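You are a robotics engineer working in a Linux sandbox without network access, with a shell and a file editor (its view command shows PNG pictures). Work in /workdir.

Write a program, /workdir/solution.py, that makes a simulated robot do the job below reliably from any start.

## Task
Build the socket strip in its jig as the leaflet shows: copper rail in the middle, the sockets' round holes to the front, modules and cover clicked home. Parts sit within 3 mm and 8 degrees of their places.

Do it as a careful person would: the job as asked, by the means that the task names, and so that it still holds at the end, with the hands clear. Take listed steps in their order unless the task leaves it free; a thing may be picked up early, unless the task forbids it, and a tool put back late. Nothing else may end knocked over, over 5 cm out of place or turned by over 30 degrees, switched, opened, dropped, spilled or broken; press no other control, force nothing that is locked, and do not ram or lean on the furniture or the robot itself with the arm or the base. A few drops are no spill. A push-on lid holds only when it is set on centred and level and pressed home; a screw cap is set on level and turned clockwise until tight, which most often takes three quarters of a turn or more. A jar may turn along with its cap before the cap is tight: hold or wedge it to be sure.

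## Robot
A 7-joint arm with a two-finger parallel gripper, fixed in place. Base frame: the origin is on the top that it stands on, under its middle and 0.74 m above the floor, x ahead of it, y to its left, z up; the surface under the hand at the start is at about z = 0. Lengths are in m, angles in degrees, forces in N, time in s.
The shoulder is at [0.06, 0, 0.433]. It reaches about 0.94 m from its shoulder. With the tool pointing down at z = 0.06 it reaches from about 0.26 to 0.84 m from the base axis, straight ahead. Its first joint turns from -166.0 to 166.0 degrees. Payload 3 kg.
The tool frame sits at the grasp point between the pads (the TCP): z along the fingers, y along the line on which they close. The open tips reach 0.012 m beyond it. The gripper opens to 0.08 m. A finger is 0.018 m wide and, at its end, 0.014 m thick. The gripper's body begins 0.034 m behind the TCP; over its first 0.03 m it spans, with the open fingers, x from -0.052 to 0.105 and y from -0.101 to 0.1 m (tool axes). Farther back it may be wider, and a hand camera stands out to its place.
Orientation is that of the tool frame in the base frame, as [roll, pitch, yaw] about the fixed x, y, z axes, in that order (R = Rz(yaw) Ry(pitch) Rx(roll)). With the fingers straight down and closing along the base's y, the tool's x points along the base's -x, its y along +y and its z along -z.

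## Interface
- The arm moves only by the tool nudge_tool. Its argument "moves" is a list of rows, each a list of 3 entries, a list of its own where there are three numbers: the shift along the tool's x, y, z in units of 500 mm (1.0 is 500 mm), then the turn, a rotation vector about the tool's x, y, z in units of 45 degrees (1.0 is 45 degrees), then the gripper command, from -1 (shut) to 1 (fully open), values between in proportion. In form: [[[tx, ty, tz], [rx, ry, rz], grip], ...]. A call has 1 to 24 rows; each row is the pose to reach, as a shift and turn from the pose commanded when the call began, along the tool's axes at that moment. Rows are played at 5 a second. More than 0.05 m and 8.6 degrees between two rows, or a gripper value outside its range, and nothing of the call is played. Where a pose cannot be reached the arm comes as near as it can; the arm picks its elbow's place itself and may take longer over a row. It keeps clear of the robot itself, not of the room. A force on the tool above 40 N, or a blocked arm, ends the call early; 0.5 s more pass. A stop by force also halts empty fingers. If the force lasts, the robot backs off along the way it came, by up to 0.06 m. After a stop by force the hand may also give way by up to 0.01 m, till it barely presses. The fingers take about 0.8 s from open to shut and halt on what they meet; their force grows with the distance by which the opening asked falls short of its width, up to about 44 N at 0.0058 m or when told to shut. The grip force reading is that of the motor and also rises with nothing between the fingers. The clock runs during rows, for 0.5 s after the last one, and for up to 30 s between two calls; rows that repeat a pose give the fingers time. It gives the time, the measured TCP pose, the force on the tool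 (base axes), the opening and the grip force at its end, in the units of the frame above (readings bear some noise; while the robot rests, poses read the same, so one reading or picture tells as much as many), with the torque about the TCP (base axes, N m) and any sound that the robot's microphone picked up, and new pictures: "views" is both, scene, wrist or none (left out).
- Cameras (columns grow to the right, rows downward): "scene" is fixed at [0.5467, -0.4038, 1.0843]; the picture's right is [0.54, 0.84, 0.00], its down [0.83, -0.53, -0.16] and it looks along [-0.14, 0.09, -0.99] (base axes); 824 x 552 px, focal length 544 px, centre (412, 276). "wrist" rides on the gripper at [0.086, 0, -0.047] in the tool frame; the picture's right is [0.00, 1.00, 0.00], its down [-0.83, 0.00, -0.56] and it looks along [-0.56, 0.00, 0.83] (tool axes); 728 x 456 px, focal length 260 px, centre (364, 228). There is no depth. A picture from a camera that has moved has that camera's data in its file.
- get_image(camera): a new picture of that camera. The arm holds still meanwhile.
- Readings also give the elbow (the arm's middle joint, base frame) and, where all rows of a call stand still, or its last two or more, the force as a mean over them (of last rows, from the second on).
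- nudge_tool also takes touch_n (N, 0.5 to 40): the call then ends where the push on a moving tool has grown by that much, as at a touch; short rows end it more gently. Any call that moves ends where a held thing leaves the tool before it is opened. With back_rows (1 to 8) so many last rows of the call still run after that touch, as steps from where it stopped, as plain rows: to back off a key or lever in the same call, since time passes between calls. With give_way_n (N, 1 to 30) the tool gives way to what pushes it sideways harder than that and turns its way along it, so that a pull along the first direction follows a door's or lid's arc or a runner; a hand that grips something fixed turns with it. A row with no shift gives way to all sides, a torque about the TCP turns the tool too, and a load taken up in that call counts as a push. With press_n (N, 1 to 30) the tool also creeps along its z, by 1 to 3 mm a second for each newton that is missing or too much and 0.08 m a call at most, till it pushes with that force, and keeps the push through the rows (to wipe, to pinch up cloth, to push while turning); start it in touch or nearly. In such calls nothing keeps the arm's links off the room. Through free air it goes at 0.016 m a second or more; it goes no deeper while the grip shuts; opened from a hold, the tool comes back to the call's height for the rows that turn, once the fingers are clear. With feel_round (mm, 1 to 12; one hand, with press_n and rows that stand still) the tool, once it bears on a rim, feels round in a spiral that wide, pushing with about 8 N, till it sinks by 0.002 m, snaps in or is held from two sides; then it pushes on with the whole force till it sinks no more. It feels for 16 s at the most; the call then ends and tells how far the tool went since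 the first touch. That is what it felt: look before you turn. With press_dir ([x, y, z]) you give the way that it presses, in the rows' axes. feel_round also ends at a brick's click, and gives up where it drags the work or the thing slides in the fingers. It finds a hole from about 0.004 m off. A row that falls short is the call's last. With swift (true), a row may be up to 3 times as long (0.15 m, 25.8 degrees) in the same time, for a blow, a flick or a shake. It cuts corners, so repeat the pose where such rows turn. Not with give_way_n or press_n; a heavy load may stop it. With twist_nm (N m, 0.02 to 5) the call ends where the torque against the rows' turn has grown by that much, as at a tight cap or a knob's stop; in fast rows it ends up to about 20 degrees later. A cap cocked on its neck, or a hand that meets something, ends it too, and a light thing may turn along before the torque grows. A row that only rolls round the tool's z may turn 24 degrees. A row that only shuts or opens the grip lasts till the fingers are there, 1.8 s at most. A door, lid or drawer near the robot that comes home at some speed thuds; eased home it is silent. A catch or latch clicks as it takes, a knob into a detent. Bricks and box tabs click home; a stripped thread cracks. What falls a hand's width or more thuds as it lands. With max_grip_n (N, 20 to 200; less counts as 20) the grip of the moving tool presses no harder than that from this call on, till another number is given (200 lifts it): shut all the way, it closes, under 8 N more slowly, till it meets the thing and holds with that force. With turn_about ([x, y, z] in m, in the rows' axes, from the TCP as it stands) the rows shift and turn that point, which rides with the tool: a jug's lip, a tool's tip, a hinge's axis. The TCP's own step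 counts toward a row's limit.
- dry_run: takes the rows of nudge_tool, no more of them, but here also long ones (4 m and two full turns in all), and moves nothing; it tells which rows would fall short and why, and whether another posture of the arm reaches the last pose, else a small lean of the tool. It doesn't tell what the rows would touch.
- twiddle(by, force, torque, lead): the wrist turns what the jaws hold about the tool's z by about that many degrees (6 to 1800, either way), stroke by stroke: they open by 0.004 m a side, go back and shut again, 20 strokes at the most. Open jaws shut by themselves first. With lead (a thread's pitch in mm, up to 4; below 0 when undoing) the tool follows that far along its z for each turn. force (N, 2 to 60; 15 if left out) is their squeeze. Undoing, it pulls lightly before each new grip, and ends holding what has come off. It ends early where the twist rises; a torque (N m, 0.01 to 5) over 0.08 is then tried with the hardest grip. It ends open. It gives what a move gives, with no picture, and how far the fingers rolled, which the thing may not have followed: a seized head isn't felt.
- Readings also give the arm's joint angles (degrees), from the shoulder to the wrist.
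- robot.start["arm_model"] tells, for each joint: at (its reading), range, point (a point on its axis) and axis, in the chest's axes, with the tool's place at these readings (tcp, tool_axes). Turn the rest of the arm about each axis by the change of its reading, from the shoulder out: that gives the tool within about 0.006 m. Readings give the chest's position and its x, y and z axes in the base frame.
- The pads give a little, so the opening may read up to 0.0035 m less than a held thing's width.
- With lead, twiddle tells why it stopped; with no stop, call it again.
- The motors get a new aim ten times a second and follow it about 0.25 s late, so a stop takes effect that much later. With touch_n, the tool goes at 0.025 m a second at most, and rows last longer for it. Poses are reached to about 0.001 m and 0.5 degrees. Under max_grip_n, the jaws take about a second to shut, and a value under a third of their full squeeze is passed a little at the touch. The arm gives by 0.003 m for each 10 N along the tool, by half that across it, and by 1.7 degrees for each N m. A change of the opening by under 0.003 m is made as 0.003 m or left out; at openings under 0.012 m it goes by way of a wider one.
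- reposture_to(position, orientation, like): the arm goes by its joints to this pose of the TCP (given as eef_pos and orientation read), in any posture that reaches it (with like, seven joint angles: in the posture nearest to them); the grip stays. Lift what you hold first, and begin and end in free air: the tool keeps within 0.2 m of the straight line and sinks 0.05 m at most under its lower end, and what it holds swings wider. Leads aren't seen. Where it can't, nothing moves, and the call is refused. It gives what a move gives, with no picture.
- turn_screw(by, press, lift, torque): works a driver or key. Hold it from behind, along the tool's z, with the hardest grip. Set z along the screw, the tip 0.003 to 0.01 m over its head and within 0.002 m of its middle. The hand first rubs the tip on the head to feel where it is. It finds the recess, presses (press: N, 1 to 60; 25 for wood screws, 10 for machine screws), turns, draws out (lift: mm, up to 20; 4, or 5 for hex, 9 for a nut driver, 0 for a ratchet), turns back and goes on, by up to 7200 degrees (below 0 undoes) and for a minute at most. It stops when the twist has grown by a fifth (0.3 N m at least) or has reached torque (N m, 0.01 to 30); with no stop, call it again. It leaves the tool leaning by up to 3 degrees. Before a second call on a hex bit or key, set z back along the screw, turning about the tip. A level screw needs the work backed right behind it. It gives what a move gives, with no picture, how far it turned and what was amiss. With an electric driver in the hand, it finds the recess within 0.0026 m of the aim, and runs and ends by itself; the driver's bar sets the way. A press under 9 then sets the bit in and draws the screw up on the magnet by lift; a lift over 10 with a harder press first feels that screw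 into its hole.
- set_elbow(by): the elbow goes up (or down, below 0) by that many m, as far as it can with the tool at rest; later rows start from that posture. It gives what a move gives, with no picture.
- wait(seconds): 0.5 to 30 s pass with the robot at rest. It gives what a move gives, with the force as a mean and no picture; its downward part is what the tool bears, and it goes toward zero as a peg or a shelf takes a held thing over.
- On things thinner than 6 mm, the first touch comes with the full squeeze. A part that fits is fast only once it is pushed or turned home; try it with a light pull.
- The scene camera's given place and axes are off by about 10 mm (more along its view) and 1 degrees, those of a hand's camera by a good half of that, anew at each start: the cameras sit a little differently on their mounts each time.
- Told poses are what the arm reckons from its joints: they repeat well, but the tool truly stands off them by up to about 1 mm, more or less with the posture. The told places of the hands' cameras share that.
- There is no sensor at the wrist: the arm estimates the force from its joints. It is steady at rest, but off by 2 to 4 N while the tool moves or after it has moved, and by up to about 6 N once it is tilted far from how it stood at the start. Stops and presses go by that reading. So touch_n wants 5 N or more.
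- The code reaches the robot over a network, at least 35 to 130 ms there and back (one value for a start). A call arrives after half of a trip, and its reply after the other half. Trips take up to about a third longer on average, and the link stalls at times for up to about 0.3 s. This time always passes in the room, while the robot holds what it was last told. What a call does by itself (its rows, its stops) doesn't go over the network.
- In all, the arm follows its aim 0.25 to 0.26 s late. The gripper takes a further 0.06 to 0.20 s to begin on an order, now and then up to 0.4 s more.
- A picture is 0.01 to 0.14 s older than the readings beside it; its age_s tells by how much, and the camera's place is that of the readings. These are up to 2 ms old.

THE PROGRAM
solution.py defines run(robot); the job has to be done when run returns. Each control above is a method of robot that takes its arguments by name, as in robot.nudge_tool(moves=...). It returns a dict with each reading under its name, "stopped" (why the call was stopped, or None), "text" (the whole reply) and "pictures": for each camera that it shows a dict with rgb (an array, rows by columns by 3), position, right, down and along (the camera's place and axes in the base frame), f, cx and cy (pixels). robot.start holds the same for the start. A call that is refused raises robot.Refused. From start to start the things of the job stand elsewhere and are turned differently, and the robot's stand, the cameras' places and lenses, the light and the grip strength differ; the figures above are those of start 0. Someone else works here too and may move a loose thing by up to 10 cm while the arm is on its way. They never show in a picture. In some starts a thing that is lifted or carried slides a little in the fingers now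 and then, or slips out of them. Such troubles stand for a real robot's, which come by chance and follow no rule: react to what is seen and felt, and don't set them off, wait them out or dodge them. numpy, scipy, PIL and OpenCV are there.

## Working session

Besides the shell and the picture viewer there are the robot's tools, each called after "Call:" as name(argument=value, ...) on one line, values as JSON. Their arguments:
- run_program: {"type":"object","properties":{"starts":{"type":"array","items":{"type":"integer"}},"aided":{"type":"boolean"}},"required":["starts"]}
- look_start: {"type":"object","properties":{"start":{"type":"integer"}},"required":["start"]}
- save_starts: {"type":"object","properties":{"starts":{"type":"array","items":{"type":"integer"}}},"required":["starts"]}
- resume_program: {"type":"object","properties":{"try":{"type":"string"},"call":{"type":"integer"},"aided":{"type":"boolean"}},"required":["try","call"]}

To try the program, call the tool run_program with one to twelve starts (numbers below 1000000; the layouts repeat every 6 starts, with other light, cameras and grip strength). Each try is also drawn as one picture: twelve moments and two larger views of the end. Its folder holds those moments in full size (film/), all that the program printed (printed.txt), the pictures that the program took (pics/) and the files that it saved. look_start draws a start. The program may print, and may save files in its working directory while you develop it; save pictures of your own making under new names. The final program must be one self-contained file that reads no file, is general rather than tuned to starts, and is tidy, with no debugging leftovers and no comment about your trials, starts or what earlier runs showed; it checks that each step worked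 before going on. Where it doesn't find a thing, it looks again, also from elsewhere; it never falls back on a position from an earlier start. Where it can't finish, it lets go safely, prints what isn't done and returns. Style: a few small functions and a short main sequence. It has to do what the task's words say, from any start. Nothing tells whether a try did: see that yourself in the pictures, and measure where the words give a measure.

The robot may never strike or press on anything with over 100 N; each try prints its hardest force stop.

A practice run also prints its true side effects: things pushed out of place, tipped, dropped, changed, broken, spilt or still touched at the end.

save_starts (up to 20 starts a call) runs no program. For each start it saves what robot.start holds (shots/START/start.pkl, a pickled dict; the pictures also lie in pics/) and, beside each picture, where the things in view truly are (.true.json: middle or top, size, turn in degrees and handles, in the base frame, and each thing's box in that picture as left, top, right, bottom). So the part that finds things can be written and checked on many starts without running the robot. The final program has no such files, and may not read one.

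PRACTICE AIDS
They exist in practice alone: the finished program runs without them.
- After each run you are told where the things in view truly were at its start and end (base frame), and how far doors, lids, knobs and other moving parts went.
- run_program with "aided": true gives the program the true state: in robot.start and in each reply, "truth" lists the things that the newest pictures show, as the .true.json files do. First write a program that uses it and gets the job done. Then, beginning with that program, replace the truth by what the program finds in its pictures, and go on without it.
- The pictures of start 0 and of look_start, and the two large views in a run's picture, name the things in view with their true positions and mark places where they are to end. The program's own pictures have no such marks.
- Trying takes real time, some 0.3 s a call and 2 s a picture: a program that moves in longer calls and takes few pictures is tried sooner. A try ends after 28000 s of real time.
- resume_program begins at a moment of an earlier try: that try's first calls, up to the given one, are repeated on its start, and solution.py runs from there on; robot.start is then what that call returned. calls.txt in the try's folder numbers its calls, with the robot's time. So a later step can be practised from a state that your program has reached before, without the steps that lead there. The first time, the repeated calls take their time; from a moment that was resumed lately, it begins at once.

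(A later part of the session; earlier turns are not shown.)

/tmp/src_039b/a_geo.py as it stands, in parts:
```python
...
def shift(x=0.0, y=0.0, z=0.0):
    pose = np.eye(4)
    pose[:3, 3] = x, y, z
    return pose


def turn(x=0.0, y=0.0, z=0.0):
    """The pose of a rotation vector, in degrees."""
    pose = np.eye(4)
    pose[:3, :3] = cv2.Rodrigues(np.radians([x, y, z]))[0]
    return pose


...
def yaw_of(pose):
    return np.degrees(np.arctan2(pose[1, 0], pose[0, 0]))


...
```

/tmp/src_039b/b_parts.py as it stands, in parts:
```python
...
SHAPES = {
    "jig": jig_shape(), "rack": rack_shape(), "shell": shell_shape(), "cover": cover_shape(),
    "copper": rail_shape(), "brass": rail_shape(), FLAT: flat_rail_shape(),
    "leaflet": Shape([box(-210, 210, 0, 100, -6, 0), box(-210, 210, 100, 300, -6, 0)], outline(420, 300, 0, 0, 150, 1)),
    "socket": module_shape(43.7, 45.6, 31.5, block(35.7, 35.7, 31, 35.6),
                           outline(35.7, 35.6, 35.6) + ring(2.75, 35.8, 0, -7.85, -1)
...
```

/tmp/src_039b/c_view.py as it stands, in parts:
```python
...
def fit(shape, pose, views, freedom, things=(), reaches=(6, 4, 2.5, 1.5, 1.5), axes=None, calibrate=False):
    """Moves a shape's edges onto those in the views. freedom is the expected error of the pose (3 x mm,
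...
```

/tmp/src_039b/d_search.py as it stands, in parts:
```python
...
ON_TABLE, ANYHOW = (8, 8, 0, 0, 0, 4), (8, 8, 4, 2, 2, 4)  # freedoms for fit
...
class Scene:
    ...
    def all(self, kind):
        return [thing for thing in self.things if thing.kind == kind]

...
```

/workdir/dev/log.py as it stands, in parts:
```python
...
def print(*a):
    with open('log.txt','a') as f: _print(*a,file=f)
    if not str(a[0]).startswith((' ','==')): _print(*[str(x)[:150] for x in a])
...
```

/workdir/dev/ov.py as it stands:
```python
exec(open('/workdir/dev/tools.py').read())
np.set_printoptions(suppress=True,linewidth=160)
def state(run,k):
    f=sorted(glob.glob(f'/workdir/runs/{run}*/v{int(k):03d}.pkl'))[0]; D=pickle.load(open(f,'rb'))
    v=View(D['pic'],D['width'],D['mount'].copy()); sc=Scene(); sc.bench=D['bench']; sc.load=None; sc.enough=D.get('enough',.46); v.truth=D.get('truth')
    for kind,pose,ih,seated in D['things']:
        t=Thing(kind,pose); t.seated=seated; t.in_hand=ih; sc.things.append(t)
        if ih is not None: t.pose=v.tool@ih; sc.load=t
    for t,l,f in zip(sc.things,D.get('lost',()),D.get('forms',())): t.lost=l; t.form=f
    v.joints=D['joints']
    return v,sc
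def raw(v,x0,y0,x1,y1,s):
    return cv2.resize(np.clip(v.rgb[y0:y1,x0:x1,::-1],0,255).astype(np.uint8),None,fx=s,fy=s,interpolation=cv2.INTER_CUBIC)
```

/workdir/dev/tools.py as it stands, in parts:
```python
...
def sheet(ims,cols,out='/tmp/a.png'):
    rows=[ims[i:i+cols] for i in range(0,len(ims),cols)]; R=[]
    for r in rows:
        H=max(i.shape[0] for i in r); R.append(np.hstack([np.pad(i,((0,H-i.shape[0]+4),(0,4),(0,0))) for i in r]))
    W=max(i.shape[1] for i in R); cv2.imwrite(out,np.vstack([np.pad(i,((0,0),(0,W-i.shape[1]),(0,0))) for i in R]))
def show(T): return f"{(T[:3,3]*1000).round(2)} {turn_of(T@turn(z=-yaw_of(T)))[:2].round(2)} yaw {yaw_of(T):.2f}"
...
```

Call:
run_program(starts=[44,45,46,47,48,49,50,51,52,53,54,37], aided=true)

```text
start 44: the program ran to its end; ended at 579 s after 402 calls; force stops 0; side effects: none; picture: runs/039_start44/film.png
truly, at the start (base frame, m): bottom shell middle [0.176, -0.364, 0.007], turned 2.0 degrees; brass rail middle [0.4, -0.13, 0.013], turned 0.0 degrees; copper rail middle [0.4, -0.1, 0.013], turned 0.0 degrees; brass rail middle [0.4, -0.16, 0.013], turned 0.0 degrees; cord boot middle [0.754, -0.121, 0.014], turned -6.0 degrees; socket module middle [0.13, -0.247, 0.018], turned -6.0 degrees; socket module middle [0.04, -0.205, 0.018], turned 8.0 degrees; socket module middle [0.256, -0.1, 0.018], turned 31.0 degrees; switch module middle [0.684, -0.141, 0.019], turned 24.0 degrees; breaker module middle [0.759, -0.294, 0.02], turned 18.0 degrees; charger module middle [0.543, -0.143, 0.018], turned -8.0 degrees; surge module middle [0.658, -0.206, 0.018], turned -10.0 degrees; strip cover middle [0.609, -0.356, 0.016], turned 0.0 degrees; leaflet middle [0.421, 0.053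, 0.133], turned 1.0 degrees
truly, at the end (base frame, m): bottom shell middle [0.409, -0.249, 0.015], turned 0.0 degrees; cord boot middle [0.235, -0.249, 0.026], turned 0.0 degrees; socket module middle [0.365, -0.249, 0.03], turned 0.0 degrees; socket module middle [0.457, -0.249, 0.03], turned 0.0 degrees; socket module middle [0.411, -0.249, 0.03], turned 0.0 degrees; socket module middle [0.503, -0.249, 0.03], turned 0.0 degrees; switch module middle [0.274, -0.249, 0.031], turned 0.0 degrees; breaker module middle [0.301, -0.249, 0.032], turned 0.0 degrees; charger module middle [0.548, -0.249, 0.03], turned 0.0 degrees; surge module middle [0.324, -0.249, 0.03], turned 0.0 degrees; strip cover middle [0.401, -0.249, 0.032], turned 0.0 degrees; leaflet middle [0.421, 0.053, 0.133], turned 1.0 degrees

start 45: the program ran to its end; ended at 562 s after 383 calls; force stops 0; side effects: none; picture: runs/039_start45/film.png
truly, at the start (base frame, m): bottom shell middle [0.299, -0.324, 0.007], turned 3.0 degrees; brass rail middle [0.45, -0.08, 0.013], turned 0.0 degrees; copper rail middle [0.45, -0.05, 0.013], turned 0.0 degrees; brass rail middle [0.45, -0.11, 0.013], turned 0.0 degrees; cord boot middle [0.753, -0.107, 0.014], turned -20.0 degrees; socket module middle [0.176, -0.239, 0.018], turned -9.0 degrees; socket module middle [0.057, -0.269, 0.018], turned 16.0 degrees; socket module middle [0.25, -0.034, 0.018], turned 13.0 degrees; socket module middle [0.185, -0.089, 0.018], turned 4.0 degrees; switch module middle [0.736, -0.212, 0.019], turned -3.0 degrees; breaker module middle [0.788, -0.229, 0.02], turned -24.0 degrees; charger module middle [0.585, -0.096, 0.018], turned 35.0 degrees; surge module middle [0.659, -0.109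, 0.018], turned 14.0 degrees; strip cover middle [0.704, -0.315, 0.016], turned 4.0 degrees; leaflet middle [0.514, 0.086, 0.133], turned 1.0 degrees
truly, at the end (base frame, m): bottom shell middle [0.458, -0.199, 0.015], turned 0.0 degrees; cord boot middle [0.283, -0.2, 0.026], turned 0.0 degrees; socket module middle [0.46, -0.199, 0.03], turned 1.0 degrees; socket module middle [0.414, -0.199, 0.03], turned 0.0 degrees; socket module middle [0.507, -0.199, 0.03], turned 0.0 degrees; socket module middle [0.552, -0.199, 0.03], turned 0.0 degrees; switch module middle [0.323, -0.199, 0.031], turned 0.0 degrees; breaker module middle [0.35, -0.199, 0.032], turned 0.0 degrees; charger module middle [0.597, -0.199, 0.03], turned 0.0 degrees; surge module middle [0.373, -0.199, 0.03], turned 0.0 degrees; strip cover middle [0.45, -0.199, 0.032], turned 0.0 degrees; leaflet middle [0.514, 0.086, 0.133], turned 1.0 degrees

start 46: the program ran to its end; ended at 406 s after 245 calls; force stops 0; side effects: none; picture: runs/039_start46/film.png
truly, at the start (base frame, m): bottom shell middle [0.27, -0.303, 0.007], turned -7.0 degrees; brass rail middle [0.45, -0.08, 0.013], turned 0.0 degrees; copper rail middle [0.45, -0.05, 0.013], turned 0.0 degrees; brass rail middle [0.45, -0.11, 0.013], turned 0.0 degrees; cord boot middle [0.792, -0.145, 0.014], turned -26.0 degrees; socket module middle [0.188, -0.172, 0.018], turned -6.0 degrees; socket module middle [0.062, -0.205, 0.018], turned 24.0 degrees; socket module middle [0.263, -0.073, 0.018], turned 0.0 degrees; socket module middle [0.192, -0.013, 0.018], turned 29.0 degrees; switch module middle [0.718, -0.191, 0.019], turned 8.0 degrees; breaker module middle [0.719, -0.135, 0.02], turned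 15.0 degrees; charger module middle [0.659, -0.081, 0.018], turned -24.0 degrees; surge module middle [0.726, -0.069, 0.018], turned -30.0 degrees; strip cover middle [0.706, -0.313, 0.016], turned 8.0 degrees; leaflet middle [0.494, 0.119, 0.133], turned -16.0 degrees
truly, at the end (base frame, m): bottom shell middle [0.458, -0.201, 0.015], turned 0.0 degrees; brass rail middle [0.484, -0.216, 0.019], turned 0.0 degrees; copper rail middle [0.484, -0.2, 0.019], turned 0.0 degrees; brass rail middle [0.483, -0.185, 0.019], turned 0.0 degrees; cord boot middle [0.792, -0.145, 0.014], turned -26.0 degrees; socket module middle [0.461, -0.201, 0.03], turned 0.0 degrees; socket module middle [0.507, -0.201, 0.03], turned 0.0 degrees; socket module middle [0.415, -0.201, 0.031], turned 0.0 degrees; socket module middle [0.163, -0.058, 0.018], turned 29.0 degrees; switch module middle [0.718, -0.191, 0.019], turned 8.0 degrees; breaker module middle [0.719, -0.135, 0.02], turned 15.0 degrees; charger module middle [0.659, -0.081, 0.018], turned -24.0 degrees; surge module middle [0.726, -0.069, 0.018], turned -30.0 degrees; strip cover middle [0.706, -0.313, 0.016], turned 8.0 degrees; leaflet middle [0.494, 0.119, 0.133], turned -16.0 degrees
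socket: the fingers are empty
Stopped, as the socket can't be reached. Not put in: socket, charger, surge, switch, breaker, boot, cover.

start 47: the program ran to its end; ended at 670 s after 454 calls; force stops 0; side effects: none; picture: runs/039_start47/film.png
truly, at the start (base frame, m): bottom shell middle [0.247, -0.371, 0.007], turned 8.0 degrees; brass rail middle [0.4, -0.13, 0.013], turned 0.0 degrees; copper rail middle [0.4, -0.1, 0.013], turned 0.0 degrees; brass rail middle [0.4, -0.16, 0.013], turned 0.0 degrees; cord boot middle [0.704, -0.178, 0.014], turned 43.0 degrees; socket module middle [0.147, -0.232, 0.018], turned 31.0 degrees; socket module middle [0.01, -0.209, 0.018], turned -38.0 degrees; switch module middle [0.654, -0.3, 0.019], turned 3.0 degrees; breaker module middle [0.701, -0.245, 0.02], turned 8.0 degrees; charger module middle [0.619, -0.114, 0.018], turned 13.0 degrees; surge module middle [0.623, -0.198, 0.018], turned -3.0 degrees; strip cover middle [0.633, -0.378, 0.016], turned 5.0 degrees; leaflet middle [0.477, 0.042, 0.133], turned 1.0 degrees
truly, at the end (base frame, m): bottom shell middle [0.409, -0.25, 0.015], turned 0.0 degrees; cord boot middle [0.234, -0.25, 0.026], turned 0.0 degrees; socket module middle [0.365, -0.25, 0.03], turned 0.0 degrees; socket module middle [0.412, -0.25, 0.03], turned 0.0 degrees; socket module middle [0.503, -0.25, 0.03], turned 0.0 degrees; socket module middle [0.458, -0.25, 0.03], turned 0.0 degrees; switch module middle [0.274, -0.25, 0.031], turned 0.0 degrees; breaker module middle [0.301, -0.25, 0.032], turned 0.0 degrees; charger module middle [0.548, -0.25, 0.03], turned 0.0 degrees; surge module middle [0.324, -0.25, 0.03], turned 0.0 degrees; strip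 cover middle [0.401, -0.25, 0.032], turned 0.0 degrees; leaflet middle [0.477, 0.042, 0.133], turned 1.0 degrees
!   refused it found no way there; nothing moved
!   refused it found no way there; nothing moved
!   refused it found no way there; nothing moved
socket: it didn't go in
cover: the hand met something

start 48: the program ran to its end; ended at 659 s after 422 calls; force stops 0; side effects: none; picture: runs/039_start48/film.png
truly, at the start (base frame, m): bottom shell middle [0.293, -0.337, 0.007], turned -3.0 degrees; brass rail middle [0.452, -0.079, 0.013], turned 0.0 degrees; copper rail middle [0.45, -0.05, 0.013], turned 0.0 degrees; brass rail middle [0.44, -0.109, 0.013], turned 0.0 degrees; cord boot middle [0.761, -0.023, 0.014], turned 35.0 degrees; socket module middle [0.2, -0.252, 0.018], turned 13.0 degrees; socket module middle [0.05, -0.295, 0.018], turned -15.0 degrees; socket module middle [0.263, -0.102, 0.018], turned -14.0 degrees; socket module middle [0.117, -0.185, 0.018], turned 15.0 degrees; switch module middle [0.701, -0.204, 0.019], turned 0.0 degrees; breaker module middle [0.801, -0.166, 0.02], turned -24.0 degrees; charger module middle [0.561, -0.002, 0.018], turned 4.0 degrees; surge module middle [0.731, -0.147, 0.018], turned -11.0 degrees; strip cover middle [0.696, -0.313, 0.016], turned 6.0 degrees; leaflet middle [0.543, 0.142, 0.133], turned 1.0 degrees
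truly, at the end (base frame, m): bottom shell middle [0.458, -0.2, 0.015], turned 0.0 degrees; cord boot middle [0.283, -0.2, 0.026], turned 0.0 degrees; socket module middle [0.46, -0.2, 0.03], turned 0.0 degrees; socket module middle [0.415, -0.2, 0.03], turned 0.0 degrees; socket module middle [0.507, -0.2, 0.03], turned 0.0 degrees; socket module middle [0.553, -0.2, 0.03], turned 0.0 degrees; switch module middle [0.323, -0.2, 0.031], turned 0.0 degrees; breaker module middle [0.35, -0.2, 0.032], turned 0.0 degrees; charger module middle [0.597, -0.2, 0.03], turned 0.0 degrees; surge module middle [0.373, -0.2, 0.03], turned 0.0 degrees; strip cover middle [0.45, -0.2, 0.032], turned 0.0 degrees; leaflet middle [0.543, 0.142, 0.133], turned 1.0 degrees
!   swing [-16.  19.  -7. 170.  -1.   7.  -8.] off 2.0 z93 t262 F[1.8, -0.9, -1.2] w0.0 g29.5 stopped=the held thing left the tool; the commanded pose is now the measured one
socket: the fingers are empty

start 49: the program ran to its end; ended at 435 s after 48 calls; force stops 0; side effects: none; picture: runs/039_start49/film.png
truly, at the start (base frame, m): bottom shell middle [0.3, -0.685, 0.007], turned 91.0 degrees; brass rail middle [0.08, -0.45, 0.013], turned 90.0 degrees; copper rail middle [0.05, -0.45, 0.013], turned 90.0 degrees; brass rail middle [0.11, -0.45, 0.013], turned 90.0 degrees; cord boot middle [0.133, -0.191, 0.014], turned 115.0 degrees; socket module middle [0.179, -0.705, 0.018], turned 91.0 degrees; socket module middle [0.201, -0.776, 0.018], turned 92.0 degrees; socket module middle [0.043, -0.643, 0.018], turned 67.0 degrees; socket module middle [0.112, -0.792, 0.018], turned 72.0 degrees; switch module middle [0.212, -0.14, 0.019], turned 114.0 degrees; breaker module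 middle [0.278, -0.236, 0.02], turned 60.0 degrees; charger module middle [-0.004, -0.37, 0.018], turned 107.0 degrees; surge module middle [0.03, -0.22, 0.018], turned 95.0 degrees; strip cover middle [0.343, -0.268, 0.016], turned 90.0 degrees
truly, at the end (base frame, m): bottom shell middle [0.3, -0.685, 0.007], turned 91.0 degrees; brass rail middle [0.08, -0.45, 0.013], turned 90.0 degrees; copper rail middle [0.05, -0.45, 0.013], turned 90.0 degrees; brass rail middle [0.11, -0.45, 0.013], turned 90.0 degrees; cord boot middle [0.133, -0.191, 0.014], turned 115.0 degrees; socket module middle [0.179, -0.705, 0.018], turned 91.0 degrees; socket module middle [0.201, -0.776, 0.018], turned 92.0 degrees; socket module middle [0.043, -0.643, 0.018], turned 67.0 degrees; socket module middle [0.112, -0.792, 0.018], turned 72.0 degrees; switch module middle [0.212, -0.14, 0.019], turned 114.0 degrees; breaker module middle [0.278, -0.236, 0.02], turned 60.0 degrees; charger module middle [-0.004, -0.37, 0.018], turned 107.0 degrees; surge module middle [0.03, -0.22, 0.018], turned 95.0 degrees; strip cover middle [0.343, -0.268, 0.016], turned 90.0 degrees; leaflet middle [-0.159, -0.505, 0.133], turned 87.0 degrees
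Stopped, as the shell wasn't found. Not put in: shell, copper, brass, brass, socket, socket, socket, socket, charger, surge, switch, breaker, boot, co

start 50: the program ran to its end; ended at 624 s after 413 calls; force stops 0; side effects: none; picture: runs/039_start50/film.png
truly, at the start (base frame, m): bottom shell middle [0.176, -0.364, 0.007], turned 2.0 degrees; brass rail middle [0.4, -0.13, 0.013], turned 0.0 degrees; copper rail middle [0.4, -0.1, 0.013], turned 0.0 degrees; brass rail middle [0.4, -0.16, 0.013], turned 0.0 degrees; cord boot middle [0.754, -0.121, 0.014], turned -6.0 degrees; socket module middle [0.13, -0.247, 0.018], turned -6.0 degrees; socket module middle [0.04, -0.205, 0.018], turned 8.0 degrees; socket module middle [0.256, -0.1, 0.018], turned 31.0 degrees; socket module middle [0.145, -0.152, 0.018], turned -6.0 degrees; switch module middle [0.684, -0.141, 0.019], turned 24.0 degrees; breaker module middle [0.759, -0.294, 0.02], turned 18.0 degrees; charger module middle [0.543, -0.143, 0.018], turned -8.0 degrees; surge module middle [0.658, -0.206, 0.018], turned -10.0 degrees; strip cover middle [0.609, -0.356, 0.016], turned 0.0 degrees; leaflet middle [0.421, 0.053, 0.133], turned 1.0 degrees
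truly, at the end (base frame, m): bottom shell middle [0.409, -0.25, 0.015], turned 0.0 degrees; cord boot middle [0.234, -0.249, 0.026], turned 0.0 degrees; socket module middle [0.365, -0.25, 0.03], turned -1.0 degrees; socket module middle [0.457, -0.25, 0.03], turned 0.0 degrees; socket module middle [0.411, -0.25, 0.03], turned 0.0 degrees; socket module middle [0.504, -0.25, 0.03], turned 0.0 degrees; switch module middle [0.274, -0.25, 0.031], turned 0.0 degrees; breaker module middle [0.301, -0.25, 0.032], turned 0.0 degrees; charger module middle [0.548, -0.25, 0.03], turned 0.0 degrees; surge module middle [0.324, -0.25, 0.03], turned 0.0 degrees; strip cover middle [0.401, -0.25, 0.032], turned 0.0 degrees; leaflet middle [0.421, 0.053, 0.133], turned 1.0 degrees

start 51: the program ran to its end; ended at 369 s after 214 calls; force stops 0; side effects: none; picture: runs/039_start51/film.png
truly, at the start (base frame, m): bottom shell middle [0.299, -0.324, 0.007], turned 3.0 degrees; brass rail middle [0.45, -0.08, 0.013], turned 0.0 degrees; copper rail middle [0.45, -0.05, 0.013], turned 0.0 degrees; brass rail middle [0.45, -0.11, 0.013], turned 0.0 degrees; cord boot middle [0.753, -0.107, 0.014], turned -20.0 degrees; socket module middle [0.176, -0.239, 0.018], turned -9.0 degrees; socket module middle [0.057, -0.269, 0.018], turned 16.0 degrees; socket module middle [0.25, -0.034, 0.018], turned 13.0 degrees; socket module middle [0.185, -0.089, 0.018], turned 4.0 degrees; switch module middle [0.736, -0.212, 0.019], turned -3.0 degrees; breaker module middle [0.788, -0.229, 0.02], turned -24.0 degrees; charger module middle [0.585, -0.096, 0.018], turned 35.0 degrees; surge module middle [0.659, -0.109, 0.018], turned 14.0 degrees; strip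 cover middle [0.704, -0.315, 0.016], turned 4.0 degrees
truly, at the end (base frame, m): bottom shell middle [0.459, -0.2, 0.015], turned 0.0 degrees; brass rail middle [0.484, -0.215, 0.019], turned 0.0 degrees; copper rail middle [0.484, -0.2, 0.019], turned 0.0 degrees; brass rail middle [0.484, -0.185, 0.019], turned 0.0 degrees; cord boot middle [0.753, -0.107, 0.014], turned -20.0 degrees; socket module middle [0.462, -0.2, 0.03], turned 0.0 degrees; socket module middle [0.416, -0.2, 0.031], turned 0.0 degrees; socket module middle [0.508, -0.2, 0.03], turned 0.0 degrees; socket module middle [0.227, -0.086, 0.018], turned 5.0 degrees; switch module middle [0.736, -0.212, 0.019], turned -3.0 degrees; breaker module middle [0.788, -0.229, 0.02], turned -24.0 degrees; charger module middle [0.585, -0.096, 0.018], turned 35.0 degrees; surge module middle [0.659, -0.109, 0.018], turned 14.0 degrees; strip cover middle [0.704, -0.315, 0.016], turned 4.0 degrees; leaflet middle [0.514, 0.086, 0.133], turned 1.0 degrees
!   swing [ -0.  33. -12. 153. -11.  48.  -6.] off 4.0 z57 t326 F[0.6, 1.7, 0.0] w0.0 g27.7 stopped=the held thing left the tool; the commanded pose is now the measured one
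socket: the fingers are empty
Stopped, as the socket can't be reached. Not put in: socket, charger, surge, switch, breaker, boot, cover.

start 52: the program ran to its end; ended at 597 s after 411 calls; force stops 0; side effects: none; picture: runs/039_start52/film.png
truly, at the start (base frame, m): bottom shell middle [0.27, -0.302, 0.007], turned -7.0 degrees; brass rail middle [0.45, -0.08, 0.013], turned 0.0 degrees; copper rail middle [0.45, -0.05, 0.013], turned 0.0 degrees; brass rail middle [0.45, -0.11, 0.013], turned 0.0 degrees; cord boot middle [0.792, -0.144, 0.014], turned -26.0 degrees; socket module middle [0.188, -0.172, 0.018], turned -6.0 degrees; socket module middle [0.062, -0.205, 0.018], turned 24.0 degrees; socket module middle [0.263, -0.073, 0.018], turned 0.0 degrees; socket module middle [0.192, -0.013, 0.018], turned 29.0 degrees; switch module middle [0.718, -0.191, 0.019], turned 8.0 degrees; breaker module middle [0.719, -0.134, 0.02], turned 15.0 degrees; charger module middle [0.659, -0.081, 0.018], turned -24.0 degrees; surge module middle [0.726, -0.069, 0.018], turned -30.0 degrees; strip cover middle [0.706, -0.313, 0.016], turned 8.0 degrees
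truly, at the end (base frame, m): bottom shell middle [0.458, -0.2, 0.015], turned 0.0 degrees; socket module middle [0.46, -0.2, 0.03], turned 0.0 degrees; socket module middle [0.506, -0.2, 0.03], turned 0.0 degrees; socket module middle [0.414, -0.2, 0.03], turned 0.0 degrees; socket module middle [0.552, -0.2, 0.03], turned 0.0 degrees; switch module middle [0.323, -0.2, 0.031], turned 0.0 degrees; breaker module middle [0.35, -0.2, 0.032], turned 0.0 degrees; charger module middle [0.597, -0.2, 0.03], turned 0.0 degrees; surge module middle [0.373, -0.2, 0.03], turned 0.0 degrees; strip cover middle [0.45, -0.2, 0.032], turned 0.0 degrees; leaflet middle [0.494, 0.119, 0.133], turned -16.0 degrees

start 53: the program ran to its end; ended at 636 s after 448 calls; force stops 0; side effects: none; picture: runs/039_start53/film.png
truly, at the start (base frame, m): bottom shell middle [0.247, -0.371, 0.007], turned 8.0 degrees; brass rail middle [0.4, -0.13, 0.013], turned 0.0 degrees; copper rail middle [0.4, -0.1, 0.013], turned 0.0 degrees; brass rail middle [0.4, -0.16, 0.013], turned 0.0 degrees; cord boot middle [0.704, -0.178, 0.014], turned 43.0 degrees; socket module middle [0.147, -0.232, 0.018], turned 31.0 degrees; socket module middle [0.01, -0.209, 0.018], turned -38.0 degrees; socket module middle [0.225, -0.058, 0.018], turned 7.0 degrees; socket module middle [0.209, -0.126, 0.018], turned 2.0 degrees; switch module middle [0.654, -0.3, 0.019], turned 2.0 degrees; breaker module middle [0.701, -0.245, 0.02], turned 8.0 degrees; charger module middle [0.619, -0.114, 0.018], turned 13.0 degrees; surge module middle [0.623, -0.199, 0.018], turned -3.0 degrees; strip cover middle [0.633, -0.378, 0.016], turned 5.0 degrees; leaflet middle [0.477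, 0.041, 0.133], turned 1.0 degrees
truly, at the end (base frame, m): bottom shell middle [0.408, -0.249, 0.015], turned 0.0 degrees; cord boot middle [0.234, -0.25, 0.026], turned -1.0 degrees; socket module middle [0.364, -0.249, 0.03], turned 0.0 degrees; socket module middle [0.41, -0.249, 0.03], turned 0.0 degrees; socket module middle [0.502, -0.249, 0.03], turned 0.0 degrees; socket module middle [0.456, -0.249, 0.03], turned 0.0 degrees; switch module middle [0.273, -0.249, 0.031], turned 0.0 degrees; breaker module middle [0.3, -0.249, 0.032], turned 0.0 degrees; charger module middle [0.547, -0.249, 0.03], turned 0.0 degrees; surge module middle [0.323, -0.249, 0.03], turned 0.0 degrees; strip cover middle [0.4, -0.249, 0.032], turned 0.0 degrees; leaflet middle [0.477, 0.041, 0.133], turned 1.0 degrees
!   refused it found no way there; nothing moved
!   refused it found no way there; nothing moved
!   refused it found no way there; nothing moved

start 54: the program ran to its end; ended at 575 s after 403 calls; force stops 0; side effects: none; picture: runs/039_start54/film.png
truly, at the start (base frame, m): bottom shell middle [0.293, -0.337, 0.007], turned -3.0 degrees; brass rail middle [0.452, -0.079, 0.013], turned 0.0 degrees; copper rail middle [0.45, -0.05, 0.013], turned 0.0 degrees; brass rail middle [0.44, -0.109, 0.013], turned 0.0 degrees; cord boot middle [0.761, -0.023, 0.014], turned 35.0 degrees; socket module middle [0.2, -0.252, 0.018], turned 13.0 degrees; socket module middle [0.05, -0.295, 0.018], turned -15.0 degrees; socket module middle [0.263, -0.102, 0.018], turned -14.0 degrees; socket module middle [0.117, -0.185, 0.018], turned 15.0 degrees; switch module middle [0.701, -0.204, 0.019], turned 0.0 degrees; breaker module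 middle [0.801, -0.166, 0.02], turned -24.0 degrees; charger module middle [0.561, -0.002, 0.018], turned 4.0 degrees; surge module middle [0.731, -0.147, 0.018], turned -11.0 degrees; strip cover middle [0.696, -0.313, 0.016], turned 6.0 degrees
truly, at the end (base frame, m): bottom shell middle [0.459, -0.2, 0.015], turned 0.0 degrees; cord boot middle [0.284, -0.2, 0.026], turned 0.0 degrees; socket module middle [0.461, -0.2, 0.03], turned 0.0 degrees; socket module middle [0.415, -0.2, 0.03], turned 0.0 degrees; socket module middle [0.507, -0.2, 0.03], turned 0.0 degrees; socket module middle [0.553, -0.2, 0.03], turned 0.0 degrees; switch module middle [0.324, -0.2, 0.031], turned 0.0 degrees; breaker module middle [0.351, -0.2, 0.032], turned 0.0 degrees; charger module middle [0.598, -0.2, 0.03], turned 0.0 degrees; surge module middle [0.374, -0.2, 0.03], turned 0.0 degrees; strip cover middle [0.45, -0.2, 0.032], turned 0.0 degrees; leaflet middle [0.543, 0.142, 0.133], turned 1.0 degrees

start 37: the program ran to its end; ended at 676 s after 425 calls; force stops 0; side effects: none; picture: runs/039_start37/film.png
truly, at the start (base frame, m): bottom shell middle [0.3, -0.685, 0.007], turned 91.0 degrees; brass rail middle [0.08, -0.45, 0.013], turned 90.0 degrees; copper rail middle [0.05, -0.45, 0.013], turned 90.0 degrees; brass rail middle [0.11, -0.45, 0.013], turned 90.0 degrees; cord boot middle [0.133, -0.191, 0.014], turned 115.0 degrees; socket module middle [0.179, -0.705, 0.018], turned 91.0 degrees; socket module middle [0.201, -0.776, 0.018], turned 92.0 degrees; socket module middle [0.043, -0.643, 0.018], turned 67.0 degrees; socket module middle [0.112, -0.792, 0.018], turned 72.0 degrees; switch module middle [0.212, -0.14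, 0.019], turned 114.0 degrees; breaker module middle [0.278, -0.236, 0.02], turned 60.0 degrees; charger module middle [-0.004, -0.37, 0.018], turned 107.0 degrees; surge module middle [0.03, -0.22, 0.018], turned 95.0 degrees; strip cover middle [0.343, -0.268, 0.016], turned 90.0 degrees; leaflet middle [-0.159, -0.505, 0.133], turned 87.0 degrees
truly, at the end (base frame, m): bottom shell middle [0.2, -0.442, 0.015], turned 90.0 degrees; cord boot middle [0.2, -0.617, 0.026], turned 90.0 degrees; socket module middle [0.2, -0.395, 0.03], turned 90.0 degrees; socket module middle [0.2, -0.441, 0.03], turned 90.0 degrees; socket module middle [0.2, -0.349, 0.03], turned 90.0 degrees; socket module middle [0.2, -0.487, 0.03], turned 90.0 degrees; switch module middle [0.2, -0.577, 0.031], turned 90.0 degrees; breaker module middle [0.2, -0.55, 0.032], turned 90.0 degrees; charger module middle [0.2, -0.303, 0.03], turned 90.0 degrees; surge module middle [0.2, -0.527, 0.03], turned 90.0 degrees; strip cover middle [0.2, -0.451, 0.032], turned 90.0 degrees; leaflet middle [-0.159, -0.505, 0.133], turned 87.0 degrees
brass: the fingers are empty
```

```bash
cd /workdir; grep -v "^    " runs/039_start49/log.txt | cut -c1-200 | head -60; python - <<'E'
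exec(open('/workdir/dev/ov.py').read())
ims=[]
S=shift(0.3,-0.685,0)@turn(z=91)@shift(-.0085)
for k in range(1,13):
    v,sc=state('039_start49',k); ims.append(raw(v,0,0,728,456,0.55))
sheet(ims,3)
E
```

```text
  look v1 bias [-0.8 -1.2  0. ]
  look v2 bias [-0.1 -1.   0.3]
  find jig [0.55] (194.4,-445.0,8.0) yaw 90.3 tilt 0.0  3s
  find jig [0.57] (206.8,-466.8,8.0) yaw 90.6 tilt 0.0  3s
  mount2 [11.3, -2.48, 8.09, -0.03, 0.07, 0.01] share 0.69 (200.7,-453.0,8.0) yaw 90.5 tilt 0.0
  find leaflet [0.29, 0.84] (-60.7,-515.2,5.3) yaw 87.1 tilt 60.0  6s
  look v3 bias [-0.6 -1.3  0.2]
  mount3 [10.06, -4.11, 8.22, -0.21, 0.19, 0.6] share 0.68 (200.3,-452.9,8.0) yaw 89.7 tilt 0.0
  look v4 bias [-0.6 -1.3  0.4]
  mount4 [8.98, -1.97, 8.87, 0.05, 0.31, 0.54] share 0.64 (200.2,-452.7,8.0) yaw 89.8 tilt 0.0
  look v5 bias [-0.5 -0.8  0.6]
  mount5 [8.81, -1.8, 8.85, 0.06, 0.33, 0.53] share 0.64 (200.1,-452.7,8.0) yaw 89.8 tilt 0.0
  look v6 bias [-0.2 -1.2  0.8]
  mount6 [8.63, -1.7, 8.91, 0.06, 0.35, 0.58] share 0.63 (200.0,-452.7,8.0) yaw 89.8 tilt 0.0
  look v7 bias [-0.1 -1.8  0.7]
  mount7 [9.02, -1.15, 9.19, 0.1, 0.31, 0.57] share 0.62 (199.5,-452.8,8.0) yaw 89.8 tilt 0.0
  look v8 bias [-0.2 -1.2  0. ]
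  mount8 [9.24, -0.84, 9.27, 0.13, 0.29, 0.63] share 0.61 (199.3,-453.0,8.0) yaw 89.7 tilt 0.0
  mount8 [9.24, -0.84, 9.27, 0.13, 0.29, 0.63] share 0.61 (199.3,-453.0,8.0) yaw 89.7 tilt 0.0
  look v9 bias [-0.1 -0.8  0.1]
  look v10 bias [-0.1 -1.2  0.1]
  look v11 bias [-0.7 -1.2  0.5]
  find rack [0.4] (80.0,-451.9,-0.0) yaw 89.8 tilt 0.0  24s
  find cover [0.18, 0.15, 0.57] (343.1,-271.1,-0.0) yaw 89.8 tilt 0.0  57s
  NOFIND shell [0.37, 0.37, 0.37, 0.34, 0.37, 0.37, 0.12, 0.05, 0.0, 0.06, 0.14] (199.3,-453.0,8.0) yaw 89.7 tilt 0.0  333s
  look v12 bias [-1.  -1.1  0.4]
  NOFIND shell [0.35, 0.35, 0.35, 0.35, 0.24, 0.35, 0.35, 0.12, 0.05, 0.0, 0.06, 0.14] (199.3,-453.0,8.0) yaw 89.7 tilt 0.0  79s
  look v13 bias [-0.6 -1.3  0. ]
  NOFIND shell [0.34, 0.34, 0.34, 0.34, 0.34, 0.24, 0.34, 0.34, 0.12, 0.05, 0.0, 0.06, 0.13] (199.3,-453.0,8.0) yaw 89.7 tilt 0.0  149s
  look v14 bias [-0.8 -1.3  0.1]
  NOFIND shell [0.34, 0.34, 0.34, 0.34, 0.34, 0.34, 0.28, 0.34, 0.34, 0.12, 0.05, 0.0, 0.06, 0.13] (199.3,-453.0,8.0) yaw 89.7 tilt 0.0  233s
  look v15 bias [-0.7 -1.6  0.2]
  NOFIND shell [0.34, 0.34, 0.34, 0.34, 0.34, 0.34, 0.33, 0.28, 0.34, 0.34, 0.12, 0.05, 0.0, 0.06, 0.13] (199.3,-453.0,8.0) yaw 89.7 tilt 0.0  145s
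  look v16 bias [-0.4 -0.6  0.2]
  NOFIND shell [0.36, 0.36, 0.36, 0.36, 0.36, 0.36, 0.36, 0.36, 0.29, 0.36, 0.36, 0.12, 0.05, 0.0, 0.06, 0.13] (199.3,-453.0,8.0) yaw 89.7 tilt 0.0  125s
  look v17 bias [-0.5 -1.1  0.2]
  NOFIND shell [0.35, 0.35, 0.35, 0.35, 0.35, 0.35, 0.35, 0.35, 0.35, 0.28, 0.35, 0.35, 0.09, 0.05, 0.0, 0.06, 0.13] (199.3,-453.0,8.0) yaw 89.7 tilt 0.0  140s
  look v18 bias [ 0.3 -1.1  0.2]
  NOFIND shell [0.05, 0.35, 0.36, 0.35, 0.35, 0.36, 0.35, 0.35, 0.35, 0.35, 0.28, 0.35, 0.35, 0.09, 0.05, 0.0, 0.06, 0.13] (199.3,-453.0,8.0) yaw 89.7 tilt 0.0  133s
  look v19 bias [-0.1 -1.   0.3]
  NOFIND shell [0.0, 0.05, 0.35, 0.35, 0.35, 0.35, 0.35, 0.35, 0.35, 0.35, 0.35, 0.28, 0.35, 0.35, 0.09, 0.05, 0.0, 0.06, 0.13] (199.3,-453.0,8.0) yaw 89.7 tilt 0.0  160s
  look v20 bias [ 0.2 -1.3  0.1]
  NOFIND shell [0.13, 0.0, 0.05, 0.36, 0.36, 0.36, 0.36, 0.36, 0.36, 0.36, 0.36, 0.36, 0.28, 0.36, 0.36, 0.09, 0.05, 0.0, 0.06, 0.13] (199.3,-453.0,8.0) yaw 89.7 tilt 0.0  171s
  look v21 bias [-0.3 -1.  -0. ]
  NOFIND shell [0.35, 0.14, 0.0, 0.05, 0.35, 0.35, 0.35, 0.35, 0.35, 0.35, 0.35, 0.35, 0.35, 0.24, 0.35, 0.35, 0.09, 0.05, 0.0, 0.05, 0.12] (199.3,-453.0,8.0) yaw 89.7 tilt 0.0  195s
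  look v22 bias [-0.2 -1.1 -0. ]
  NOFIND shell [0.11, 0.35, 0.14, 0.0, 0.05, 0.35, 0.35, 0.35, 0.35, 0.35, 0.35, 0.35, 0.35, 0.35, 0.24, 0.35, 0.35, 0.09, 0.05, 0.0, 0.05, 0.12] (199.3,-453.0,8.0) yaw 89.7 tilt 0.0  230s
Stopped, as the shell wasn't found. Not put in: shell, copper, brass, brass, socket, socket, socket, socket, charger, surge, switch, breaker, boot, cover.
```

View /tmp/a.png

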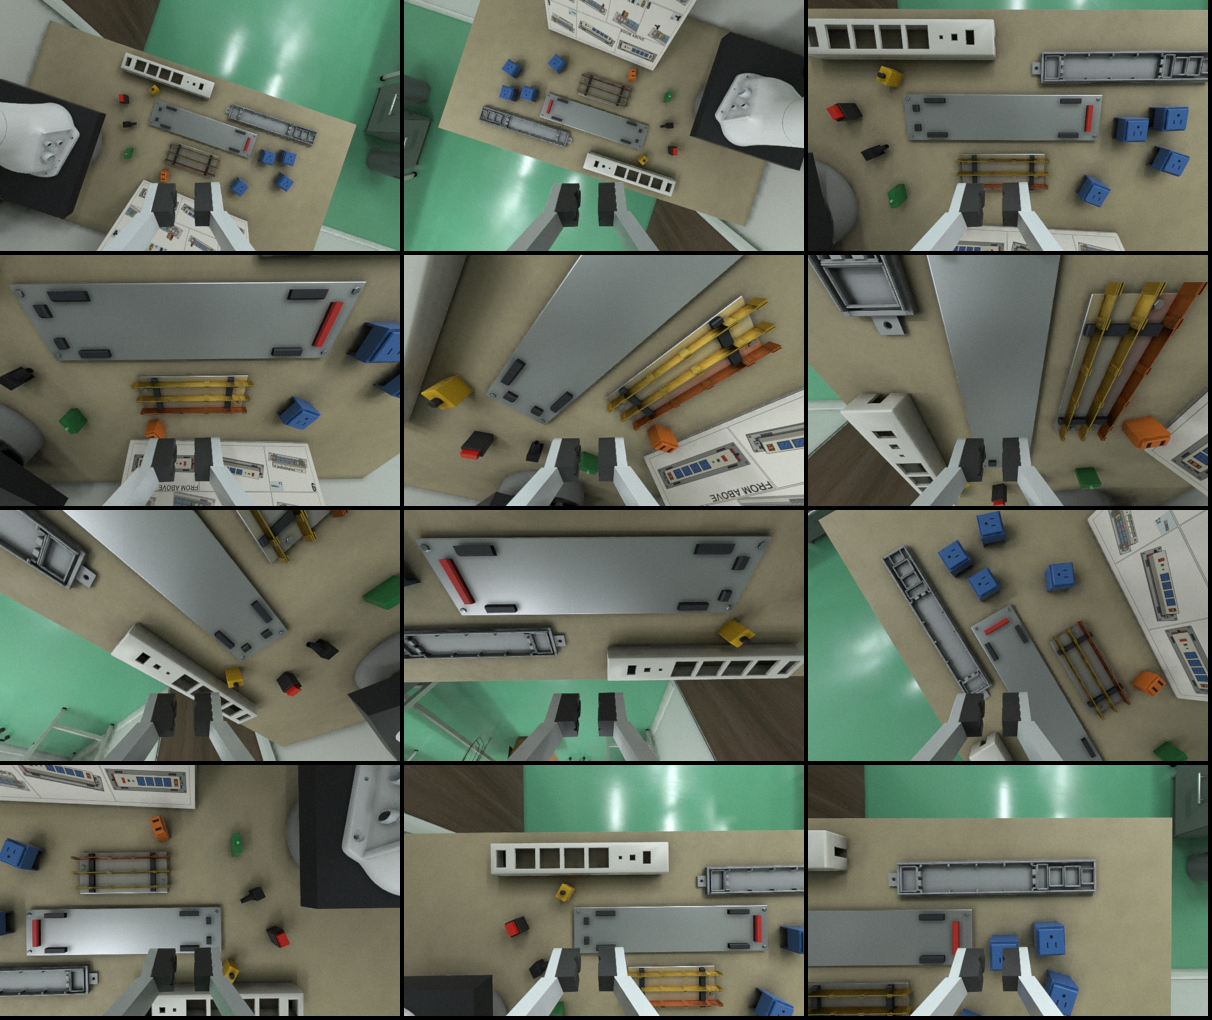

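```bash
cd /workdir; for r in runs/03[69]_start*; do echo $(basename $r) $(grep "mount" $r/log.txt | tail -1 | cut -c1-100) $(grep -m1 "find rack" $r/log.txt | grep -o "\[.*\]" | head -1)  $(grep -m1 "find shell" $r/log.txt | grep -o "\[[^]]*\]" | head -1); done; python - <<'E'
exec(open('/workdir/dev/ov.py').read())
S=[state('039_start49',k) for k in range(1,13)]; sc=S[-1][1]; m=S[-1][0].mount
V=[v for v,_ in S]
for v in V: v.mount=m
J=sc.all('jig')[0]; sh=SHAPES['shell']
print(V[0].focal,V[0].centre)
for i,v in enumerate(V):
    P,s=fit(J.shape,J.pose,[v],(8,8,0,0,0,2)); Q,t=fit(sh,shift(0.3,-0.685,0)@turn(z=91)@shift(-.0085),[v],(8,8,0,0,0,2))
    print(i+1,show(P),round(s,2),round(fit(J.shape,J.pose,[v],(0,)*6)[1],2),'|',show(Q),round(t,2))
E
```

```text
036_start30 mount8 [-2.29, 1.84, 1.88, 0.22, -0.15, -0.07] share 0.68 (449.6,-197.8,8.0) yaw 0.0 tilt 0.0 [0.49] [0.52]
036_start33 mount8 [-1.94, 5.67, -9.89, 0.39, -0.18, -0.35] share 0.65 (449.0,-199.4,8.0) yaw 0.1 tilt 0.0 [0.5] [0.53]
036_start34 mount8 [-3.14, -5.8, -0.27, -0.05, -0.39, 0.06] share 0.73 (448.6,-199.5,8.0) yaw -0.0 tilt 0.0 [0.57] [0.62]
036_start35 mount8 [-0.47, -1.31, -8.0, 0.85, 0.42, -0.36] share 0.78 (401.4,-248.7,8.0) yaw -0.0 tilt 0.0 [0.61] [0.66]
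036_start36 mount8 [-1.22, 2.87, 7.73, -0.12, 0.26, -0.15] share 0.62 (449.6,-200.8,8.0) yaw 0.1 tilt 0.0 [0.46] [0.49]
036_start37 mount8 [1.45, -0.08, 2.22, 0.4, -0.26, 0.35] share 0.79 (200.6,-451.2,8.0) yaw 90.0 tilt 0.0 [0.6] [0.73]
036_start38 mount8 [0.77, 1.93, 12.06, 0.26, 0.17, 0.58] share 0.71 (401.0,-250.3,8.0) yaw 0.0 tilt 0.0 [0.54] [0.48]
036_start39 mount8 [-1.66, 3.17, -1.15, -0.13, -0.32, 0.08] share 0.72 (449.1,-200.8,8.0) yaw -0.1 tilt 0.0 [0.54] [0.64]
036_start40 mount8 [2.0, -5.66, -3.0, -0.32, 0.27, 0.24] share 0.7 (448.6,-200.2,8.0) yaw 0.0 tilt 0.0 [0.56] [0.61]
036_start41 mount8 [5.57, 0.63, 4.19, -0.21, 0.36, 0.52] share 0.77 (399.2,-248.8,8.0) yaw -0.1 tilt 0.0 [0.59] [0.68]
036_start42 mount8 [5.02, -2.91, -0.1, -0.72, 0.34, 0.0] share 0.63 (451.0,-200.7,8.0) yaw 0.1 tilt 0.0 [0.43] [0.47]
036_start43 mount8 [-1.01, -3.8, 0.45, 0.04, -0.45, 0.34] share 0.67 (201.5,-449.3,8.0) yaw 89.8 tilt 0.0 [0.48] [0.51]
039_start37 mount8 [1.37, 0.0, 2.2, 0.41, -0.25, 0.34] share 0.78 (200.7,-451.2,8.0) yaw 90.0 tilt 0.0 [0.6] [0.72]
039_start44 mount8 [1.74, -6.01, -3.61, -0.25, 0.33, 0.48] share 0.67 (400.1,-250.3,8.0) yaw 0.2 tilt 0.0 [0.49] [0.52]
039_start45 mount8 [0.25, -0.31, 6.35, 0.3, -0.21, 0.11] share 0.76 (449.1,-200.7,8.0) yaw 0.1 tilt 0.0 [0.58] [0.67]
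039_start46 mount8 [-5.94, -0.66, 3.87, -0.56, 0.37, 0.42] share 0.76 (450.6,-198.7,8.0) yaw 0.0 tilt 0.0 [0.6] [0.73]
039_start47 mount8 [1.89, -1.74, 5.88, -0.25, -0.09, 0.35] share 0.76 (400.0,-249.3,8.0) yaw 0.0 tilt 0.0 [0.58] [0.72]
039_start48 mount8 [0.63, 0.78, -2.43, 0.01, -0.16, -0.07] share 0.73 (449.8,-199.9,8.0) yaw 0.1 tilt 0.0 [0.55] [0.63]
039_start49 mount8 [9.24, -0.84, 9.27, 0.13, 0.29, 0.63] share 0.61 (199.3,-453.0,8.0) yaw 89.7 tilt 0.0 [0.4]
039_start50 mount8 [0.1, 3.76, 4.38, 0.05, 0.3, 0.41] share 0.76 (400.5,-250.9,8.0) yaw -0.0 tilt 0.0 [0.58] [0.71]
039_start51 mount8 [4.63, 0.29, -6.42, -0.48, 0.29, -0.3] share 0.77 (449.6,-199.7,8.0) yaw 0.0 tilt 0.0 [0.62] [0.73]
039_start52 mount8 [-3.14, 5.94, -0.99, -0.38, -0.34, 0.14] share 0.61 (450.5,-199.2,8.0) yaw 0.1 tilt 0.0 [0.42] [0.49]
039_start53 mount8 [-0.06, -1.09, -13.77, -0.28, -0.54, -0.2] share 0.74 (399.2,-251.5,8.0) yaw -0.1 tilt 0.0 [0.55] [0.68]
039_start54 mount8 [-2.4, 1.9, 7.29, -0.33, -0.16, 0.02] share 0.64 (449.2,-200.1,8.0) yaw 0.1 tilt 0.0 [0.46] [0.5]
259.5 [363.5 227.5]
1 [ 200.31 -452.96    8.  ] [-0. -0.] yaw 89.73 0.68 0.61 | [ 299.89 -696.81   -0.  ] [-0.  0.] yaw 90.42 0.4
2 [ 200.48 -452.57    8.  ] [-0. -0.] yaw 90.04 0.72 0.61 | [ 301.26 -695.98    0.  ] [-0.  0.] yaw 90.78 0.41
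3 [ 198.71 -452.61    8.  ] [-0. -0.] yaw 89.58 0.67 0.57 | [ 297.71 -696.28   -0.  ] [ 0. -0.] yaw 90.31 0.65
4 [ 199.47 -453.14    8.  ] [-0. -0.] yaw 89.67 0.68 0.65 | [ 300.15 -693.5     0.  ] [0. 0.] yaw 91.00 0.0
5 [ 199.09 -452.81    8.  ] [-0. -0.] yaw 89.66 0.65 0.64 | [ 300.15 -693.5     0.  ] [0. 0.] yaw 91.00 0.0
6 [ 199.46 -454.65    8.  ] [-0. -0.] yaw 89.74 0.65 0.58 | [ 299.82 -695.59    0.  ] [ 0. -0.] yaw 90.51 0.72
7 [ 199.48 -453.49    8.  ] [-0. -0.] yaw 89.79 0.62 0.6 | [ 301.07 -691.84    0.  ] [ 0. -0.] yaw 91.07 0.38
8 [ 199.25 -453.03    8.  ] [-0. -0.] yaw 89.76 0.64 0.63 | [ 299.68 -696.14    0.  ] [-0. -0.] yaw 90.68 0.55
9 [ 200.83 -451.55    8.  ] [-0. -0.] yaw 89.89 0.67 0.22 | [ 301.09 -694.84   -0.  ] [-0. -0.] yaw 90.72 0.63
10 [ 199.54 -450.58    8.  ] [-0. -0.] yaw 89.88 0.66 0.4 | [ 299.71 -693.72    0.  ] [-0. -0.] yaw 90.67 0.61
11 [ 197.16 -451.03    8.  ] [-0. -0.] yaw 89.61 0.63 0.12 | [ 295.91 -694.47   -0.  ] [-0. -0.] yaw 90.44 0.64
12 [ 200.7  -452.78    8.  ] [-0. -0.] yaw 89.62 0.55 0.35 | [ 299.38 -696.67    0.  ] [ 0. -0.] yaw 90.30 0.69
```

```bash
cd /workdir; cat > dev/t_cal.py <<'E'
exec(open('/workdir/dev/ov.py').read())
run=sys.argv[1]; S=[state(run,k) for k in range(1,12)]; sc=S[-1][1]; m=S[-1][0].mount
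V=[v for v,_ in S]
for v in V: v.mount=m
J=sc.all('jig')[0]
def rep():
    for i,v in enumerate(V):
        P,s=fit(J.shape,J.pose,[v],(8,8,0,0,0,2),reaches=(8,6,4,2.5,1.5,1.5)); print('  ',i+1,((P-J.pose)[:2,3]*1000).round(1),round(yaw_of(P)-yaw_of(J.pose),2),round(s,2),round(fit(J.shape,J.pose,[v],(0,)*6)[1],2))
for it in range(3):
    J.pose,s=fit(J.shape,J.pose,V,ON_TABLE,reaches=(8,6,4,2.5,1.5,1.5),calibrate=True); print(m.round(2),show(J.pose),round(s,3))
rep()
J.pose,s=fit(J.shape,J.pose,V,(8,8,3,.5,.5,4),reaches=(8,6,4,2.5,1.5,1.5),calibrate=True); print(m.round(2),show(J.pose),round(s,3))
rep()
E
python dev/t_cal.py 039_start49
```

```text
[ 9.02 -0.75  9.4   0.21  0.42  0.41] [ 199.43 -452.9     8.  ] [-0. -0.] yaw 89.99 0.529
[ 9.02 -0.74  9.41  0.21  0.42  0.4 ] [ 199.43 -452.91    8.  ] [-0. -0.] yaw 89.99 0.529
[ 9.02 -0.75  9.41  0.21  0.42  0.4 ] [ 199.43 -452.91    8.  ] [-0. -0.] yaw 89.99 0.529
   1 [ 1.8 -0.9] -0.04 0.68 0.47
   2 [0.3 1.3] 0.27 0.72 0.61
   3 [-0.5 -0.2] -0.18 0.66 0.58
   4 [ 0.1 -0.1] -0.06 0.69 0.67
   5 [-0.1 -0.1] -0.07 0.64 0.63
   6 [-0.2 -2.6] 0.03 0.64 0.51
   7 [ 0.2 -0.9] 0.06 0.62 0.55
   8 [-0.3 -0.2] 0.03 0.62 0.57
   9 [0.3 1.4] 0.12 0.67 0.44
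   10 [0.2 4.7] 0.06 0.59 0.42
   11 [-1.5  0.7] -0.2 0.68 0.36
[ 9.98 -5.04 12.63 -0.36  0.2   0.45] [ 199.38 -452.58    3.56] [-0.07  0.07] yaw 89.86 0.601
   1 [ 0.6 -0.5] 0.04 0.68 0.65
   2 [1.6 0. ] 0.35 0.72 0.58
   3 [ 0.3 -0. ] -0.1 0.69 0.65
   4 [ 0.1 -0.1] -0.05 0.69 0.67
   5 [-0.1  0.4] -0.02 0.68 0.65
   6 [-0.4  1.7] -0.11 0.61 0.49
   7 [ 0.  -0.4] -0.01 0.63 0.62
   8 [-0.1 -0.3] 0.01 0.58 0.56
   9 [-0.2 -0.2] 0.26 0.65 0.57
   10 [-0.4  0.9] 0.21 0.63 0.53
   11 [-0.8  0.3] 0.0 0.64 0.56
```

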